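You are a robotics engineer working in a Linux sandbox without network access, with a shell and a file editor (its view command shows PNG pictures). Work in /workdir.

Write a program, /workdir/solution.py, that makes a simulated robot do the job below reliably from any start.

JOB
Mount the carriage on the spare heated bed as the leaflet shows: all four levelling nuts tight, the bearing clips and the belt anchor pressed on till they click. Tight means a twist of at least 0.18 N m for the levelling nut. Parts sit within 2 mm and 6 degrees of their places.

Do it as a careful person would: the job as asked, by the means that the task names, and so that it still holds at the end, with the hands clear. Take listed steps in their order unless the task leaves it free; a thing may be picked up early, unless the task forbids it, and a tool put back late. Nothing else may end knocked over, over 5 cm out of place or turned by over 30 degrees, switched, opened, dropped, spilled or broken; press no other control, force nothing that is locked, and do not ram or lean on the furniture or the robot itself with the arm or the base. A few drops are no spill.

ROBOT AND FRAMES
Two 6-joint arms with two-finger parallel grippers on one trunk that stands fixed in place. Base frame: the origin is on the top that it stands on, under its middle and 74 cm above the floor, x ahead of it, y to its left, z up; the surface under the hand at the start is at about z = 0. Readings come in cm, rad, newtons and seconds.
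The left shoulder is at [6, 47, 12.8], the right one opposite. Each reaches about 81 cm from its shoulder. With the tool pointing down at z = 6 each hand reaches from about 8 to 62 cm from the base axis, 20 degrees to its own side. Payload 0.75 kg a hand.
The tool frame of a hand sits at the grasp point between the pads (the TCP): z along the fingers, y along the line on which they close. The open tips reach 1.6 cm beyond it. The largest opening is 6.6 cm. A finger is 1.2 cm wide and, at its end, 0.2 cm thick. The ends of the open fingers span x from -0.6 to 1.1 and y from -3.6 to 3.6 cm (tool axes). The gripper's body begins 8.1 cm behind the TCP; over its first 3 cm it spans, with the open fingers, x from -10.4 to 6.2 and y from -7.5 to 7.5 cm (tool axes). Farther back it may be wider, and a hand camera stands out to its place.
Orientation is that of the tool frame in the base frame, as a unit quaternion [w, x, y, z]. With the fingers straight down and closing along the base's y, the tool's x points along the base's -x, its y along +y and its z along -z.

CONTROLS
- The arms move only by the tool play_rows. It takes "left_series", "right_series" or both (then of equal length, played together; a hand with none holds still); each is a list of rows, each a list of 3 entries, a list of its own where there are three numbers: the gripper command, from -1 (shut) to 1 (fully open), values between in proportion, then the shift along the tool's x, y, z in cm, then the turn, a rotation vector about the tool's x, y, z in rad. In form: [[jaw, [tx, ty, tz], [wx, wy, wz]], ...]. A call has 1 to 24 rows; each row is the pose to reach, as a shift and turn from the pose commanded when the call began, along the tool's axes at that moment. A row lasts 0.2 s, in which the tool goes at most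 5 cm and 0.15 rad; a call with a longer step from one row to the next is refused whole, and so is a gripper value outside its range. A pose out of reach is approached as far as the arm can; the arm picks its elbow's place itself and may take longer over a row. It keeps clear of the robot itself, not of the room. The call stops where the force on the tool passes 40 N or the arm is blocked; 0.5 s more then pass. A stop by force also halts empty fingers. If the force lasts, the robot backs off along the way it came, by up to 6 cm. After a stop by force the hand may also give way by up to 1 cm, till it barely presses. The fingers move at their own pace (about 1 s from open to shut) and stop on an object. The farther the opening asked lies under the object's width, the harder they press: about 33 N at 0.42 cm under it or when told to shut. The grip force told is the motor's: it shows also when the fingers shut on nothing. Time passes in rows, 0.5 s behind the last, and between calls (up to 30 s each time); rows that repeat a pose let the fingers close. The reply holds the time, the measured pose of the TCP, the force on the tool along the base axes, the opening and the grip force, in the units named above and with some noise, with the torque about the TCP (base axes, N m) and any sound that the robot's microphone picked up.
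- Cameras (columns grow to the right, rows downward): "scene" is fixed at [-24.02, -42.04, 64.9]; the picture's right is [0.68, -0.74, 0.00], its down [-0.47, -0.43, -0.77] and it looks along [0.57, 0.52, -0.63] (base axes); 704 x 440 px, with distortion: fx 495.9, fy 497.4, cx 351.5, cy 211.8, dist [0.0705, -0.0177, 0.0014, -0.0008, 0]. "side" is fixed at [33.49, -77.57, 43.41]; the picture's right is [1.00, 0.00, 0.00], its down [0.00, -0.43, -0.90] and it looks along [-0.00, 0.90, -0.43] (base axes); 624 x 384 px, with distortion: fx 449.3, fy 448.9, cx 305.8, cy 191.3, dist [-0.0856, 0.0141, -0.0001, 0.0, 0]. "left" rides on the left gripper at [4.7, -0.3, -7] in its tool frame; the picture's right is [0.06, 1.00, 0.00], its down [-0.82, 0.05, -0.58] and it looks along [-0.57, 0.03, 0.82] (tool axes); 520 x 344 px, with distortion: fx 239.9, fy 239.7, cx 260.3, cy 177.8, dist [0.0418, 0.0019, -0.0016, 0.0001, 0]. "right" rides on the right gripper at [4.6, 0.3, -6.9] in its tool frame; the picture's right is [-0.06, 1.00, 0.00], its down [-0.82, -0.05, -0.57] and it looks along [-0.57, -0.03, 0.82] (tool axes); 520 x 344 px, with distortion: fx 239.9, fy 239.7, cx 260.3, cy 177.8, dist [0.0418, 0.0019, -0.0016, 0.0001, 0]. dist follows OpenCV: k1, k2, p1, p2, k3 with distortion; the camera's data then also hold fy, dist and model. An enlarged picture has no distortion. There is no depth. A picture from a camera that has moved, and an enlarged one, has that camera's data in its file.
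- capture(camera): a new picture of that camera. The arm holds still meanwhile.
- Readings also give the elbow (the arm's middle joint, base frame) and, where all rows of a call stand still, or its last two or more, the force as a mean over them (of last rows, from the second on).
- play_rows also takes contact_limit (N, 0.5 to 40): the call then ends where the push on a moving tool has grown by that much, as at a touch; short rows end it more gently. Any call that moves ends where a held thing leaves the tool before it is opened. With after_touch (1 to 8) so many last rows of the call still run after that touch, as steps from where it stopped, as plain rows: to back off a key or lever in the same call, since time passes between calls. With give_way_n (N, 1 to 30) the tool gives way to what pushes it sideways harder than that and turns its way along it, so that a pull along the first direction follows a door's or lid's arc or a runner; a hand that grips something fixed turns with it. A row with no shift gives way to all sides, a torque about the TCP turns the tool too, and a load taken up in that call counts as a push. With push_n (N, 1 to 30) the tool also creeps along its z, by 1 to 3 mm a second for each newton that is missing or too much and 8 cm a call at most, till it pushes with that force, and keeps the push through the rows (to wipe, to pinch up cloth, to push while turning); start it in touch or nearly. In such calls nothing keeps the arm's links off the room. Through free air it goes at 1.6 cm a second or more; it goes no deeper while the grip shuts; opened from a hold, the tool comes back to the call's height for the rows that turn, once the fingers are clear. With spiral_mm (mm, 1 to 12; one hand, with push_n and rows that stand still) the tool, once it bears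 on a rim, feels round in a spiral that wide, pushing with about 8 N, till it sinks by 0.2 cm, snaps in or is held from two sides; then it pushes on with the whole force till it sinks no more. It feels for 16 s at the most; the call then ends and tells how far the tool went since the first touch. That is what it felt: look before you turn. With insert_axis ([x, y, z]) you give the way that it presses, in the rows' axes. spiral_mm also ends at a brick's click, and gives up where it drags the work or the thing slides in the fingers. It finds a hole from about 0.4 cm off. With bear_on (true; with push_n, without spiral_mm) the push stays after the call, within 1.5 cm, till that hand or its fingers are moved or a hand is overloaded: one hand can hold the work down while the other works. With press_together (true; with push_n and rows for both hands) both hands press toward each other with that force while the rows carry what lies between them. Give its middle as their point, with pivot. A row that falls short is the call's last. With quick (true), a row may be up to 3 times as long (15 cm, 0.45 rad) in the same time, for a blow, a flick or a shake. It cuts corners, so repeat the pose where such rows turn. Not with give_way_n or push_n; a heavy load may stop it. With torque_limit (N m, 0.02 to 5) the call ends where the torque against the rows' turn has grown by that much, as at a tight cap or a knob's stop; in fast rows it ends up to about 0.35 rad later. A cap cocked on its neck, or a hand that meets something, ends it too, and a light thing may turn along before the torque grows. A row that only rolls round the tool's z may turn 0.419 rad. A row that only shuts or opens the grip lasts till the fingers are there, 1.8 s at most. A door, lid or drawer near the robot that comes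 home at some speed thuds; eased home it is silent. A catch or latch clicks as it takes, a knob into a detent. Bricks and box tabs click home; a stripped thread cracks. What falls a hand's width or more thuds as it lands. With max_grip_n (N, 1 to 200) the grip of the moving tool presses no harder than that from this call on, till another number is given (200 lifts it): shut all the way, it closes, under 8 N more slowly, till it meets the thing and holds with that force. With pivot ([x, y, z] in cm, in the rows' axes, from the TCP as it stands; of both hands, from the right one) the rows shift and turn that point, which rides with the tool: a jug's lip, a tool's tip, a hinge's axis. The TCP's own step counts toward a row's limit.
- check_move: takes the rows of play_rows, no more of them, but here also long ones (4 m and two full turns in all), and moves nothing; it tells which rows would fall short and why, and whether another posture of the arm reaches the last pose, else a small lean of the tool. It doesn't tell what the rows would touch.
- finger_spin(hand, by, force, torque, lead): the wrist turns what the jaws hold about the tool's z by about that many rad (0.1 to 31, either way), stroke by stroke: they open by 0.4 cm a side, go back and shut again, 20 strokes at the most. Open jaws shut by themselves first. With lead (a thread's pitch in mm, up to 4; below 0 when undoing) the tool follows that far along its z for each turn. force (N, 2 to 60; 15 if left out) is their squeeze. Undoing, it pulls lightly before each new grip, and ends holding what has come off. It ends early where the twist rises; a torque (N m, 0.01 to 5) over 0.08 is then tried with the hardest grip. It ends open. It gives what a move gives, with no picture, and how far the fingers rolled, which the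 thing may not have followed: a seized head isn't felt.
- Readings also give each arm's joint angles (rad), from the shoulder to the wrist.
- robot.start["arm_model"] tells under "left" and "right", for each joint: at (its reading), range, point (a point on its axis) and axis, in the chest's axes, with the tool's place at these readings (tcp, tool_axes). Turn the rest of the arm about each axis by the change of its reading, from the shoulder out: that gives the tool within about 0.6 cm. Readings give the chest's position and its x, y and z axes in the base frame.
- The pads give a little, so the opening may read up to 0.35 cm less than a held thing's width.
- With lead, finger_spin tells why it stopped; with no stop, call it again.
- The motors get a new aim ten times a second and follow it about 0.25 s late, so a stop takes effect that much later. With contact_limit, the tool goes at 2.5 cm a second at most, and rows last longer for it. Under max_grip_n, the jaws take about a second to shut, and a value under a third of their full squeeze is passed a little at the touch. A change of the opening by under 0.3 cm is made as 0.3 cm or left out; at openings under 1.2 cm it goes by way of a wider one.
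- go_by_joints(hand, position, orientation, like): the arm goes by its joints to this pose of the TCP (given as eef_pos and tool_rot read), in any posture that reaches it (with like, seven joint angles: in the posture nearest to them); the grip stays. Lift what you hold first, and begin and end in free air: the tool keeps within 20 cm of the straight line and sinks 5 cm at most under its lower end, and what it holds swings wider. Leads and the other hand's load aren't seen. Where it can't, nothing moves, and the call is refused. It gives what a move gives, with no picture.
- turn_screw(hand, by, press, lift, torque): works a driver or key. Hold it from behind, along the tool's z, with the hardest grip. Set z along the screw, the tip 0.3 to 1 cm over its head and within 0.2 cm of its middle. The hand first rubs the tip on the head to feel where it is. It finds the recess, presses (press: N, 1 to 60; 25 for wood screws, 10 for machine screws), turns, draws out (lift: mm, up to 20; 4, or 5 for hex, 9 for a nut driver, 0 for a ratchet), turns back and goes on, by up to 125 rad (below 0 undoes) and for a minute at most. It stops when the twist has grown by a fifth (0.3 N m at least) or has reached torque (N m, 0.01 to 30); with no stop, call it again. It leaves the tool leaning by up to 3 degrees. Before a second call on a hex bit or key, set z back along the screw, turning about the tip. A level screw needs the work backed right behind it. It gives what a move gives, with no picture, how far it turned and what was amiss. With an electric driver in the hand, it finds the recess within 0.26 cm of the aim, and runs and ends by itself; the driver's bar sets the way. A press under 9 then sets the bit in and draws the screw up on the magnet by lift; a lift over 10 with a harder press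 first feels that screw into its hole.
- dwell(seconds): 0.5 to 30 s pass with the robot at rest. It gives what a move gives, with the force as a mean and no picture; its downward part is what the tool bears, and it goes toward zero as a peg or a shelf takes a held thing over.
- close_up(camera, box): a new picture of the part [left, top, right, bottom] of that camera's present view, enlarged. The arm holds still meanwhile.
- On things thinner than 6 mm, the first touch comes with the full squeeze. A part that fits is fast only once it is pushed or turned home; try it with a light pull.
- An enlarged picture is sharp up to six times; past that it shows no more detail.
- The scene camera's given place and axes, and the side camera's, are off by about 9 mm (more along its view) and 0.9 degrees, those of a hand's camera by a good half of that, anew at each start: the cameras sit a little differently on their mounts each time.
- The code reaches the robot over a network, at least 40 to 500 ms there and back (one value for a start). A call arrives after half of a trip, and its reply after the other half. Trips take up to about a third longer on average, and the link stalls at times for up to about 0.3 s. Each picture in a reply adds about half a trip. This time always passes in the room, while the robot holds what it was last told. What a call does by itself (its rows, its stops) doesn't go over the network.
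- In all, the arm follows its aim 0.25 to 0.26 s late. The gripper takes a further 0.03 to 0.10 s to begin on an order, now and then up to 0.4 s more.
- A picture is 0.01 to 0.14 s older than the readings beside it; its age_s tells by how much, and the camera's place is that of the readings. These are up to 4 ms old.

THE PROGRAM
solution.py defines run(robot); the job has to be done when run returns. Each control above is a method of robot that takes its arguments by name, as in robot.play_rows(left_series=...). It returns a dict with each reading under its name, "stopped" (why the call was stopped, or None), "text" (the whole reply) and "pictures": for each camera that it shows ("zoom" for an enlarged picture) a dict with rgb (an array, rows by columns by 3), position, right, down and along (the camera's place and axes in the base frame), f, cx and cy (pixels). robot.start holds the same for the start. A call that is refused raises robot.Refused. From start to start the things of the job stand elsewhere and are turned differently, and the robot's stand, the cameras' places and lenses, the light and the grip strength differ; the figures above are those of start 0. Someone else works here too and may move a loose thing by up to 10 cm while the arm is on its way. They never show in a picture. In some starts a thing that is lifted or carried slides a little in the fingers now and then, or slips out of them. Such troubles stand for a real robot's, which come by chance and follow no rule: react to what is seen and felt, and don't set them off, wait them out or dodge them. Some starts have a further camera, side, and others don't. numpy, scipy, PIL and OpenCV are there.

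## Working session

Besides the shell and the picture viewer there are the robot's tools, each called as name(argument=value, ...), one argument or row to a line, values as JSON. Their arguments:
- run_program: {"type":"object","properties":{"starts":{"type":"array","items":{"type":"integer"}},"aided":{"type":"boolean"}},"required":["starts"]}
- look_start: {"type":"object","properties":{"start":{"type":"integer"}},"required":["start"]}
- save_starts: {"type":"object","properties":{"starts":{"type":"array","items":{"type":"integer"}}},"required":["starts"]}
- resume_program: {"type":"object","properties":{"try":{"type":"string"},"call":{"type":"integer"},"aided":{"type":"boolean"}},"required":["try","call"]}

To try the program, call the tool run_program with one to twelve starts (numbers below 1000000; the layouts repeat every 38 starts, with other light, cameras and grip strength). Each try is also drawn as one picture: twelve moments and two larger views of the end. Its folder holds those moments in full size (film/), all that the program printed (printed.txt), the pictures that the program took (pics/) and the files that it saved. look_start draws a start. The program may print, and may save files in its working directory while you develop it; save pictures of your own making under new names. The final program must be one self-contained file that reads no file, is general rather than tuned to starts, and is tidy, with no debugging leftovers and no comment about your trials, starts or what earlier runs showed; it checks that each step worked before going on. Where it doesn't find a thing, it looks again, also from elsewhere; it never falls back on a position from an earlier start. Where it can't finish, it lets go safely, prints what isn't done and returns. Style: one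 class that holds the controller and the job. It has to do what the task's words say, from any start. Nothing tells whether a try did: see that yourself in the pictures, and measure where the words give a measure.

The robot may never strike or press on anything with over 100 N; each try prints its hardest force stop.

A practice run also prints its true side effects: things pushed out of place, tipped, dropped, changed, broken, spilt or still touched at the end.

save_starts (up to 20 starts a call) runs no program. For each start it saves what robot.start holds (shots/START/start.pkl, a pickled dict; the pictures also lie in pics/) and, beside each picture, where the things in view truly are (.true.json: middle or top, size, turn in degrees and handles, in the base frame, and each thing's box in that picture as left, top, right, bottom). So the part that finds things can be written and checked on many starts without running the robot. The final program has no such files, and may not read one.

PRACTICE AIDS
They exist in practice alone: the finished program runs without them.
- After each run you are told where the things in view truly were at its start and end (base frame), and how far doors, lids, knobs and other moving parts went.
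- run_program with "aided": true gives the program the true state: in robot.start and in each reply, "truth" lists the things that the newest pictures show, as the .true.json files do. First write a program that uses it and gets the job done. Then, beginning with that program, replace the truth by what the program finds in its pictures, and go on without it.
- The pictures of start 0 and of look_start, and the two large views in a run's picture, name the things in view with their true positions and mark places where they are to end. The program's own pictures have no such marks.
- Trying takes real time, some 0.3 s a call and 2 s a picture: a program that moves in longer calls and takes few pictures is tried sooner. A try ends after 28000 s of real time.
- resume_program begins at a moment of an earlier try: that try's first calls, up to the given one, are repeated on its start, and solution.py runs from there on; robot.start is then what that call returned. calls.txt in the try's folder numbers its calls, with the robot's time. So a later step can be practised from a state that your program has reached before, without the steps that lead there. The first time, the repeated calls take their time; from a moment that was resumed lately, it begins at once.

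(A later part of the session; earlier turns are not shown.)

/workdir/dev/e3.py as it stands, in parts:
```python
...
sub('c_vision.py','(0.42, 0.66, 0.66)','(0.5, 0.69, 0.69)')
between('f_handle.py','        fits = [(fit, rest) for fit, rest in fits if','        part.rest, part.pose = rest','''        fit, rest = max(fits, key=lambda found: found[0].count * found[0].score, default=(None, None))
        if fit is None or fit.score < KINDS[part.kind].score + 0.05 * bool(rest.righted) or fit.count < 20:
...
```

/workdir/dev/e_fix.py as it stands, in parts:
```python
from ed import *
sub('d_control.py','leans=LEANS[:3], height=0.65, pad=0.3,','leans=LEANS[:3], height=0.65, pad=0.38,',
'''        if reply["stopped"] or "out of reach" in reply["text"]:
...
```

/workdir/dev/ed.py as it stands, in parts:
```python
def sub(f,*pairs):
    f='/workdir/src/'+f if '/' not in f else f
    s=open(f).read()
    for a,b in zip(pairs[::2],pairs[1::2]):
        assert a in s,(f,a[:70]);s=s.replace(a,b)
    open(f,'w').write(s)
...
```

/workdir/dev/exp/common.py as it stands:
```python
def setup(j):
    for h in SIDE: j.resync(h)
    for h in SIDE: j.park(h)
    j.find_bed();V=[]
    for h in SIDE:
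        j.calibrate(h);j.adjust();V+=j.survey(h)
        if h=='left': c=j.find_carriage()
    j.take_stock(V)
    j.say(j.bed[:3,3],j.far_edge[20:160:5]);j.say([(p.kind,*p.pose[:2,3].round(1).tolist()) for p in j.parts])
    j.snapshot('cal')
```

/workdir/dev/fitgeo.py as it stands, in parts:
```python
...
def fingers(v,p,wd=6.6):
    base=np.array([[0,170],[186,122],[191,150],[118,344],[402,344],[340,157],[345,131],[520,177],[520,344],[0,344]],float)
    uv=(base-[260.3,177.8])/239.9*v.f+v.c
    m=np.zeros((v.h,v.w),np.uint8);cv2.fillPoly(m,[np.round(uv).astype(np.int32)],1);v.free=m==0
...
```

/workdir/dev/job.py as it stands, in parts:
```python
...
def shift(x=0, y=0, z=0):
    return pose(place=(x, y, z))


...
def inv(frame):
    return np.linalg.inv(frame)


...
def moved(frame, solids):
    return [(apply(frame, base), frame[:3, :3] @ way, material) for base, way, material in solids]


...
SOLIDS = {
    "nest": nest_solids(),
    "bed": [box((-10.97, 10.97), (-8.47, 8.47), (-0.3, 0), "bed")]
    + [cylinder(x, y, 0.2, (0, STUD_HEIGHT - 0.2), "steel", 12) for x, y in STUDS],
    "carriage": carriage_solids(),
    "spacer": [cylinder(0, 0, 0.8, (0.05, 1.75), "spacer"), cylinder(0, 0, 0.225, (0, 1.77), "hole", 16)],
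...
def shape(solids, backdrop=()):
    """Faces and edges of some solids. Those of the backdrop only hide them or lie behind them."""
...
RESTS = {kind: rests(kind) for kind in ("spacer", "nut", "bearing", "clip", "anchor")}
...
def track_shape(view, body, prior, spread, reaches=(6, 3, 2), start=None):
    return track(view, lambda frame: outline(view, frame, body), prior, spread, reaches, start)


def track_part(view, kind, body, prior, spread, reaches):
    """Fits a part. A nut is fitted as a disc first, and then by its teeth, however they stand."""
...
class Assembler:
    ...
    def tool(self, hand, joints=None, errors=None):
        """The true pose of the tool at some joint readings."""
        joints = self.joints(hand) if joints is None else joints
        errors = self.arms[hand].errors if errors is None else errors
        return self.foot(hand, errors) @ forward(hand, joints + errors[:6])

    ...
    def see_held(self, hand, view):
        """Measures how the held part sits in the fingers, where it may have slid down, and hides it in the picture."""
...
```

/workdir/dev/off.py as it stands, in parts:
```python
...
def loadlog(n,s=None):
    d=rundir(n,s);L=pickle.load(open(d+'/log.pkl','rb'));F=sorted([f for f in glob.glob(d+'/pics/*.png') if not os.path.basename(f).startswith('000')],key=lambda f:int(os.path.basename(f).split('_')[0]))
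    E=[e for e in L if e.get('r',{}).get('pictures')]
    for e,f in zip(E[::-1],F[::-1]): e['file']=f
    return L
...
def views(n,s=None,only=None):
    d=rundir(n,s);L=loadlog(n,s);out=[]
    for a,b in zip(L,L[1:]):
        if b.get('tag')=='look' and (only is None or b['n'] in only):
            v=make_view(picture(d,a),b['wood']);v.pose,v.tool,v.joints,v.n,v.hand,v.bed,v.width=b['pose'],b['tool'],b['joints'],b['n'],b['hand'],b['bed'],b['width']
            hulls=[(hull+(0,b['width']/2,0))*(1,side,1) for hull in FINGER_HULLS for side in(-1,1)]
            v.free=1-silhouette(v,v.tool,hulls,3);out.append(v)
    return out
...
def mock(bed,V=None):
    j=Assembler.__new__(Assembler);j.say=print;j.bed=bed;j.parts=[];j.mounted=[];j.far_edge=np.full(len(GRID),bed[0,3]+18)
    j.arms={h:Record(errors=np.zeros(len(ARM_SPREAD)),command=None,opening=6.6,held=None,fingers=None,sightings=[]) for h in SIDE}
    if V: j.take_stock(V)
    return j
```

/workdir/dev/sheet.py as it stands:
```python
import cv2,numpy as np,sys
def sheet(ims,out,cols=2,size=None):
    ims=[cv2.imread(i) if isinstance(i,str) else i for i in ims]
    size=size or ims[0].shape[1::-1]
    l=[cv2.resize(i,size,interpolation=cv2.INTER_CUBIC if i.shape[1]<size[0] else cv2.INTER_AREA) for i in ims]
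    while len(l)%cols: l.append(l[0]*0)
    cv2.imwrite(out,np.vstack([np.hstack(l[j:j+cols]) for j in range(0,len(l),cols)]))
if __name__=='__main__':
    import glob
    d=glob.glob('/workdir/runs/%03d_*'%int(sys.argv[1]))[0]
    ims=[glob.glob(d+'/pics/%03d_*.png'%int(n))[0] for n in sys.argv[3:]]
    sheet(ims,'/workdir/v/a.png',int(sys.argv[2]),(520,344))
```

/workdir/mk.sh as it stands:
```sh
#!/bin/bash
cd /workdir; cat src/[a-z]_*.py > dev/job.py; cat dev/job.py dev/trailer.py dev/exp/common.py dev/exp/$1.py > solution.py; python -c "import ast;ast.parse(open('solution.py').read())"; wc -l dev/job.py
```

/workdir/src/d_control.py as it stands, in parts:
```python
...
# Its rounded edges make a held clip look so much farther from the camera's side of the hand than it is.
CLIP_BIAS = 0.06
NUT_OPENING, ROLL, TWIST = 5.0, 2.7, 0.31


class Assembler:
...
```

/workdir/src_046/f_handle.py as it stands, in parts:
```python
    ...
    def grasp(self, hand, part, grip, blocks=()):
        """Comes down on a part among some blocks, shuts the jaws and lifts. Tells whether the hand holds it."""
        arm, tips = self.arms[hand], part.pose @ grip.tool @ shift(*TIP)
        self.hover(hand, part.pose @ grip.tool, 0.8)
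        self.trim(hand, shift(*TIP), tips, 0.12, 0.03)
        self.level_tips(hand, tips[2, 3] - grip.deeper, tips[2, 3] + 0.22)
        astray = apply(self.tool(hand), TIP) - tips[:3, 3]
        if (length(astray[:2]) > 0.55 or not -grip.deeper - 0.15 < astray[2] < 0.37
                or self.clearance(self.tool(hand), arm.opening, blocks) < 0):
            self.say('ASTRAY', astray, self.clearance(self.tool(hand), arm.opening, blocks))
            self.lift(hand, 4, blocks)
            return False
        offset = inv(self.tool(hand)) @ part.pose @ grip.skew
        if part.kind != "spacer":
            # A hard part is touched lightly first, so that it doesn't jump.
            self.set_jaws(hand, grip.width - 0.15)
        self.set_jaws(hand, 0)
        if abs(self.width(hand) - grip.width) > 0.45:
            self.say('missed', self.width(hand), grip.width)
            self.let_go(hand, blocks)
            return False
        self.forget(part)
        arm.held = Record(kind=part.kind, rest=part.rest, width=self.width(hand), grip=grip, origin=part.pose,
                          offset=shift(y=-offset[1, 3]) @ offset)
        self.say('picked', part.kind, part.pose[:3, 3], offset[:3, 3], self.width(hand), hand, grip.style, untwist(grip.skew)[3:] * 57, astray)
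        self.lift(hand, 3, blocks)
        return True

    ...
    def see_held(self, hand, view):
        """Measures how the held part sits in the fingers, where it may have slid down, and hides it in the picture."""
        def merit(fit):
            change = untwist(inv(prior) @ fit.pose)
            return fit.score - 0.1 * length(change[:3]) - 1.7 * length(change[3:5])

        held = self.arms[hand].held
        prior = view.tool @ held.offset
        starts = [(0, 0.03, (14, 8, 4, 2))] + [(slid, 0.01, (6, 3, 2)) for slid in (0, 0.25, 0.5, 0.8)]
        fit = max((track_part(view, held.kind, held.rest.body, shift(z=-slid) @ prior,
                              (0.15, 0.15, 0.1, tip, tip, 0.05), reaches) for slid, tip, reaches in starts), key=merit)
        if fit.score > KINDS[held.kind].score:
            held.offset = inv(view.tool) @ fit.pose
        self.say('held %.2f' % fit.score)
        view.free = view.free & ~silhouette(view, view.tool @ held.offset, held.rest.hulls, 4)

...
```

View /workdir/v/a.png

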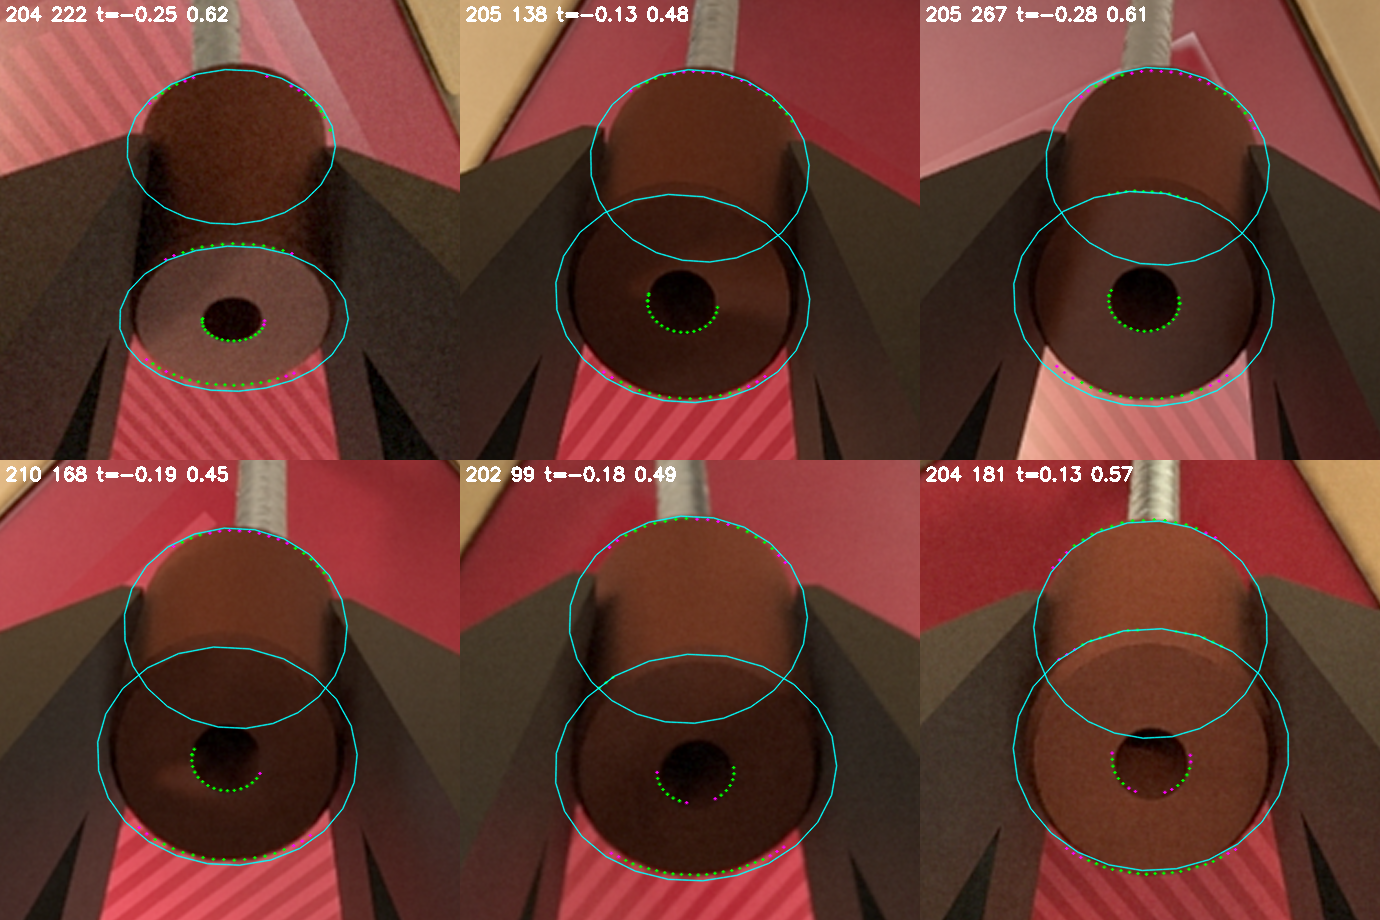

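```bash
cd /workdir/dev; cat > sp2.py <<'E'
from off import *
import re
C=[]
for d in sorted(glob.glob('/workdir/runs/04[67]_start*')):
    n,s=int(d[14:17]),int(d.split('start')[1]);cur=None;todo=[]
    for l in open(d+'/dev.txt'):
        w=l.split()
        if len(w)<3: continue
        if w[2]=='picked':
            cur=None
            if w[3]=='spacer':
                g=re.findall(r'\[([^\]]*)\]',l);st=re.search(r'\] ([\d.]+) (left|right) \((-?\d+)',l)
                cur=dict(s=s,p=np.array([float(x) for x in g[2].split()]),lean=int(st[3]),w=float(st[1]),calls=[],stops=[]);todo.append(cur)
        if w[2]=='gauge' and cur: cur['calls'].append(int(w[0][1:]))
        if w[2]=='stop' and cur: cur['stops'].append(float(w[3]))
    L=loadlog(n,s)
    for c in todo:
        if len(c['calls'])<3: continue
        V=views(n,s,c['calls'][:3]);F=[e for e in L if e.get('tag')=='fit' and e['view']==c['calls'][0]][:2]
        off=inv(V[0].tool)@F[1]['pose'];off[:3,3]=c['p']*(1,0,1)
        for v in V: v.image=v.image.astype(np.uint8)
        c['V']=V;c['off']=off;C.append(c)
pickle.dump(C,open('/tmp/sp.pkl','wb'));print(len(C))
E
python sp2.py; cat > sp3.py <<'E'
from off import *
C=pickle.load(open('/tmp/sp.pkl','rb'));ray=np.array([-.42,0,.907])
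for c in C:
    for v in c['V']: v.image=v.image.astype(np.float32)
print(np.percentile([c['w'] for c in C],[0,10,50,90,100]))
for sx,sy in [(1,1),(1,.93),(1,.9),(1,.87),(1.02,.9),(1.02,.87),(1.04,.87),(1,.84),(.98,.9)]:
    R=[]
    for c in C:
        off=c['off'];row=[]
        for v in c['V']:
            A=np.eye(4);A[:3,:3]=off[:3,:3].T@np.diag([1,sy,1])@off[:3,:3]
            ax=np.cross(off[1,:3],Z);A[:3,:3]+=(sx-1)*np.outer(ax,ax)
            body=shape(moved(A,SOLIDS['spacer']))
            f=track_shape(v,body,v.tool@off,(.15,.15,.1,.03,.03,.001),(14,8,4,2))
            off=inv(v.tool)@f.pose;row+=[f.score,(off[:3,3]-c['off'][:3,3])@ray]
        R.append(row)
    R=np.array(R);print(sx,sy,np.median(R,0),R.std(0)[1::2],np.percentile(R[:,4],[5,25]))
E
python sp3.py
```

```text
96
[1.22 1.22 1.25 1.3  1.45]Traceback (most recent call last):
  File "/workdir/dev/sp3.py", line 12, in <module>
    ax=np.cross(off[1,:3],Z);A[:3,:3]+=(sx-1)*np.outer(ax,ax)
    raise ValueError("At least one array has zero dimension")
ValueError: At least one array has zero dimension
```

```bash
cd /workdir/dev; sed -i 's/np.cross(off\[1,:3\],Z)/np.cross(off[1,:3],(0,0,1))/' sp3.py; time python sp3.py; grep -n "^X, Y\|^def \|^[A-Z_]* =" ../src/a_geometry.py
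```

```text
[1.22 1.22 1.25 1.3  1.45]
1 1 [0.69 0.04 0.71 0.08 0.53 0.1 ] [0.03 0.04 0.07] [0.43 0.48]
1 0.93 [0.76 0.03 0.78 0.06 0.74 0.09] [0.03 0.05 0.08] [0.6  0.68]
1 0.9 [0.76 0.02 0.78 0.04 0.79 0.07] [0.03 0.05 0.08] [0.63 0.75]
1 0.87 [ 0.78 -0.01  0.78  0.    0.77  0.02] [0.03 0.05 0.09] [0.62 0.71]
1.02 0.9 [0.76 0.04 0.77 0.07 0.76 0.13] [0.04 0.05 0.08] [0.6  0.67]
1.02 0.87 [0.76 0.02 0.78 0.04 0.71 0.09] [0.03 0.05 0.08] [0.53 0.65]
1.04 0.87 [0.73 0.03 0.74 0.06 0.63 0.11] [0.03 0.05 0.09] [0.48 0.53]
1 0.84 [ 0.76 -0.02  0.78 -0.02  0.65 -0.01] [0.03 0.05 0.08] [0.54 0.59]
0.98 0.9 [ 0.78 -0.01  0.78 -0.01  0.8  -0.02] [0.03 0.05 0.09] [0.66 0.75]
17:X, Y, Z = 0, 1, 2
18:DEG = np.pi / 180
19:CORNERS = [(-1, -1), (1, 1), (-1, 1), (1, -1)]
22:def pose(rotation=np.eye(3), place=(0, 0, 0)):
28:def shift(x=0, y=0, z=0):
32:def turn(axis, angle):
42:def twist(vector):
47:def untwist(frame):
51:def inv(frame):
55:def apply(frame, points):
59:def length(vectors):
63:def unit(vectors):
67:def beside(points, half):
73:def heading(frame):
77:def tilt(frame):
82:def jacobian(function, at, step=1e-5):
89:SIDE = {"left": 1, "right": -1}
90:DOWN = turn(Y, np.pi)
91:LINKS = [(Z, (0, 0, 0)), (Y, (0, 0, 0)), (Y, (5.95, 0, 30)), (Z, (0, 0, 20)), (Y, (0, 0, 10)), (Z, (0, 0, 19.975))]
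92:JOINT_RANGE = np.array([[-1.0, -1.7, 0.40, -1.6, 0.3, -2.95], [2.2, 1.15, 3.0, 1.6, 2.1, 2.95]])
93:LINK_MASSES = [(1, 0.8, (2, 0, 21)), (2, 0.8, (0, 0, 10)), (3, 0.4, (0, 0, 5)), (5, 0.8, (0, 0, -10.5))]
94:CAMERA_MOUNT = {
98:SHOULDER = np.eye(6)[1]
99:TIP = np.array([0.35, 0, 1.6])
100:FULL_OPENING = 6.6
103:def shoulder(hand):
107:def link_frames(hand, joints):
116:def forward(hand, joints):
120:def inverse(hand, tool):
135:def arm_is_clear(hand, joints):
141:def joint_torques(hand, joints, loads):
151:def joint_slack(hand, joints, payload):
160:def hand_points(opening):
real	0m39.844s
user	0m38.655s
sys	0m1.137s
```

```bash
cd /workdir; for d in runs/04[0-7]_start*; do [ -f $d/dev.txt ] && grep -B400 "SLIP" $d/dev.txt | grep "picked\|SLIP\|gauge" | grep -B1 SLIP | cut -c1-90 | sed "s|^|${d##*/} |"; done | grep -v ' --$'; sed -n 48,58p src/a_geometry.py
```

```text
040_start89 [262 491s] picked carriage [24.86 36.55  1.28] [ 0.35 -0.08  1.8 ] 0.96 left (0, 180) [0. 
040_start89 [264 495s] SLIP the carriage has slipped out of the left hand
044_start127 [236 372s] picked carriage [24.87 36.53  1.21] [ 0.51 -0.07  1.78] 0.95 left (0, 180) [0. 
044_start127 [242 384s] SLIP the carriage has slipped out of the left hand
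045_start0 [278 451s] picked carriage [35.22 36.83  1.56] [0.3  0.01 1.72] 0.95 left (0, 180) [0. 0. 
045_start0 [287 471s] SLIP dropped
045_start0 [308 503s] picked carriage [34.07 30.75  1.62] [ 0.47 -0.07  1.77] 0.95 left (0, 180) [0. 
045_start0 [316 518s] SLIP dropped
045_start0 [338 551s] picked carriage [34.32 23.91  3.34] [0.33 0.04 1.68] 0.95 left (0, 180) [0. 0. 
045_start0 [346 566s] SLIP dropped
045_start0 [363 590s] picked carriage [36.26  7.18  1.68] [0.45 0.13 1.88] 0.95 left (0, 180) [0. 0. 
045_start0 [369 600s] SLIP dropped
045_start127 [270 413s] picked carriage [24.95 36.55  1.24] [ 0.37 -0.07  1.84] 0.95 left (0, 180) [0. 
045_start127 [278 428s] SLIP dropped
045_start127 [297 455s] picked carriage [34.64  7.77  1.8 ] [0.32 0.04 1.67] 0.95 left (0, 180) [0. 0. 
045_start127 [303 465s] SLIP dropped
045_start127 [321 488s] picked carriage [35.44 14.92  3.85] [ 0.15 -0.05  1.68] 0.95 left (0, 180) [0. 
045_start127 [329 502s] SLIP dropped
045_start127 [350 532s] picked carriage [33.79 25.02  3.29] [0.47 0.04 1.66] 0.95 left (0, 180) [0. 0. 
045_start127 [358 548s] SLIP dropped
046_start160 [474 734s] picked nut [ 25.26 -11.49   0.13] [ 0.06 -0.07  2.2 ] 3.21 left (20, 0) [ 0.  0
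046_start160 [478 741s] SLIP the nut has slipped out of the left hand
047_start209 [285 508s] picked carriage [40.81 40.93  1.62] [0.31 0.01 1.77] 0.94 left (0, 0) [0. 0. 0.
047_start209 [289 515s] SLIP the carriage has slipped out of the left hand
    return np.concatenate([frame[..., :3, 3], Rotation.from_matrix(frame[..., :3, :3]).as_rotvec()], -1)


def inv(frame):
    return np.linalg.inv(frame)


def apply(frame, points):
    return np.asarray(points) @ frame[:3, :3].T + frame[:3, 3]
```

```bash
cd /workdir; cp -r src src_047; cd dev; cat ed.py; python - <<'E'
from ed import *
sub('f_handle.py','''        arm.held = Record(kind=part.kind, rest=part.rest, width=self.width(hand), grip=grip, origin=part.pose,
                          offset=shift(y=-offset[1, 3]) @ offset)
''','''        offset = shift(y=-offset[1, 3]) @ offset
        squash = inv(offset) @ np.diag([1, SPACER_SQUASH if part.kind == "spacer" else 1, 1, 1]) @ offset
        arm.held = Record(kind=part.kind, rest=part.rest, body=shape(moved(squash, part.rest.solids)), offset=offset,
                          width=self.width(hand), grip=grip, origin=part.pose)
''','''track_part(view, held.kind, held.rest.body, shift(z=-slid) @ prior,
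                              (0.15, 0.15, 0.1, tip, tip, 0.05), reaches)''','''track_part(view, held.kind, held.body, shift(z=-slid) @ prior,
                              (0.15, 0.15, 0.1, tip, tip, 0.05), reaches)''')
sub('d_control.py','''CLIP_BIAS = 0.06
''','''CLIP_BIAS = 0.06
# The share of its width that a rubber spacer keeps between the fingers.
SPACER_SQUASH = 0.875
''')
E
grep -n "held.rest.body\|held.body\|SQUASH" ../src/*
```

```text
def sub(f,*pairs):
    f='/workdir/src/'+f if '/' not in f else f
    s=open(f).read()
    for a,b in zip(pairs[::2],pairs[1::2]):
        assert a in s,(f,a[:70]);s=s.replace(a,b)
    open(f,'w').write(s)
def between(f,a,b,new):
    f='/workdir/src/'+f if '/' not in f else f
    s=open(f).read();i=s.index(a);j=len(s) if b is None else s.index(b,i+1)
    open(f,'w').write(s[:i]+new+s[j:])
../src/d_control.py:45:SPACER_SQUASH = 0.875
../src/f_handle.py:164:        squash = inv(offset) @ np.diag([1, SPACER_SQUASH if part.kind == "spacer" else 1, 1, 1]) @ offset
../src/f_handle.py:290:        fit = max((track_part(view, held.kind, held.body, shift(z=-slid) @ prior,
```

```bash
cd /workdir; cat src/[a-z]_*.py > dev/job.py; cd dev; cat > sp4.py <<'E'
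from off import *
C=pickle.load(open('/tmp/sp.pkl','rb'));ray=np.array([-.42,0,.907])
for c in C:
    for v in c['V']: v.image=v.image.astype(np.float32)
def seq(off0,V,sq):
    j=mock(np.eye(4));S=[];j.say=lambda s:S.append(float(s.split()[1]))
    A=inv(off0)@np.diag([1,sq,1,1])@off0
    h=j.arms['left'].held=Record(kind='spacer',rest=RESTS['spacer'][0],body=shape(moved(A,SOLIDS['spacer'])),offset=off0);D=[]
    for v in V:
        fr=v.free.copy();j.see_held('left',v);v.free=fr;D.append((h.offset[:3,3]-off0[:3,3])@ray)
    return S,D
for sq in (.875,):
    R=np.array([np.r_[seq(c['off'],c['V'],sq)] for c in C]);print(sq,np.median(R,0),R.std(0));print(np.sort(R[:,5])[[0,1,2,3,-6,-5,-4,-3,-2,-1]])
    for c,r in zip(C,R):
        if abs(r[5])>.2: print(c['s'],c['calls'][:3],c['lean'],c['w'],r,c['stops'])
c=[c for c in C if c['s']==204][-1]
print(np.array(seq(c['off'],views(47,204,c['calls']),.875)))
E
python sp4.py
```

```text
0.875 [ 0.78  0.79  0.78 -0.    0.    0.02] [0.09 0.08 0.09 0.06 0.07 0.08]
[-0.21 -0.18 -0.17 -0.17  0.14  0.14  0.15  0.16  0.22  0.23]
141 [193, 196, 197] 0 1.25 [0.73 0.71 0.76 0.18 0.16 0.23] [2.9]
152 [278, 281, 282] 0 1.26 [ 0.68  0.84  0.78 -0.03 -0.11 -0.21] [3.53, 3.01]
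141 [92, 95, 96] -10 1.22 [0.65 0.64 0.79 0.2  0.2  0.22] [3.53, 3.51, 2.89]
[[ 1.    1.    1.    1.    1.    1.    1.    1.    1.    1.    0.99  1.    1.    1.    1.    1.    1.    1.    1.  ]
 [ 0.01  0.04 -0.02  0.02 -0.01  0.02 -0.01  0.03 -0.01  0.03 -0.01  0.03 -0.01  0.03 -0.01  0.04 -0.01  0.03 -0.01]]
```

```bash
cd /workdir; ./mk.sh full
```

```text
1884 dev/job.py
```

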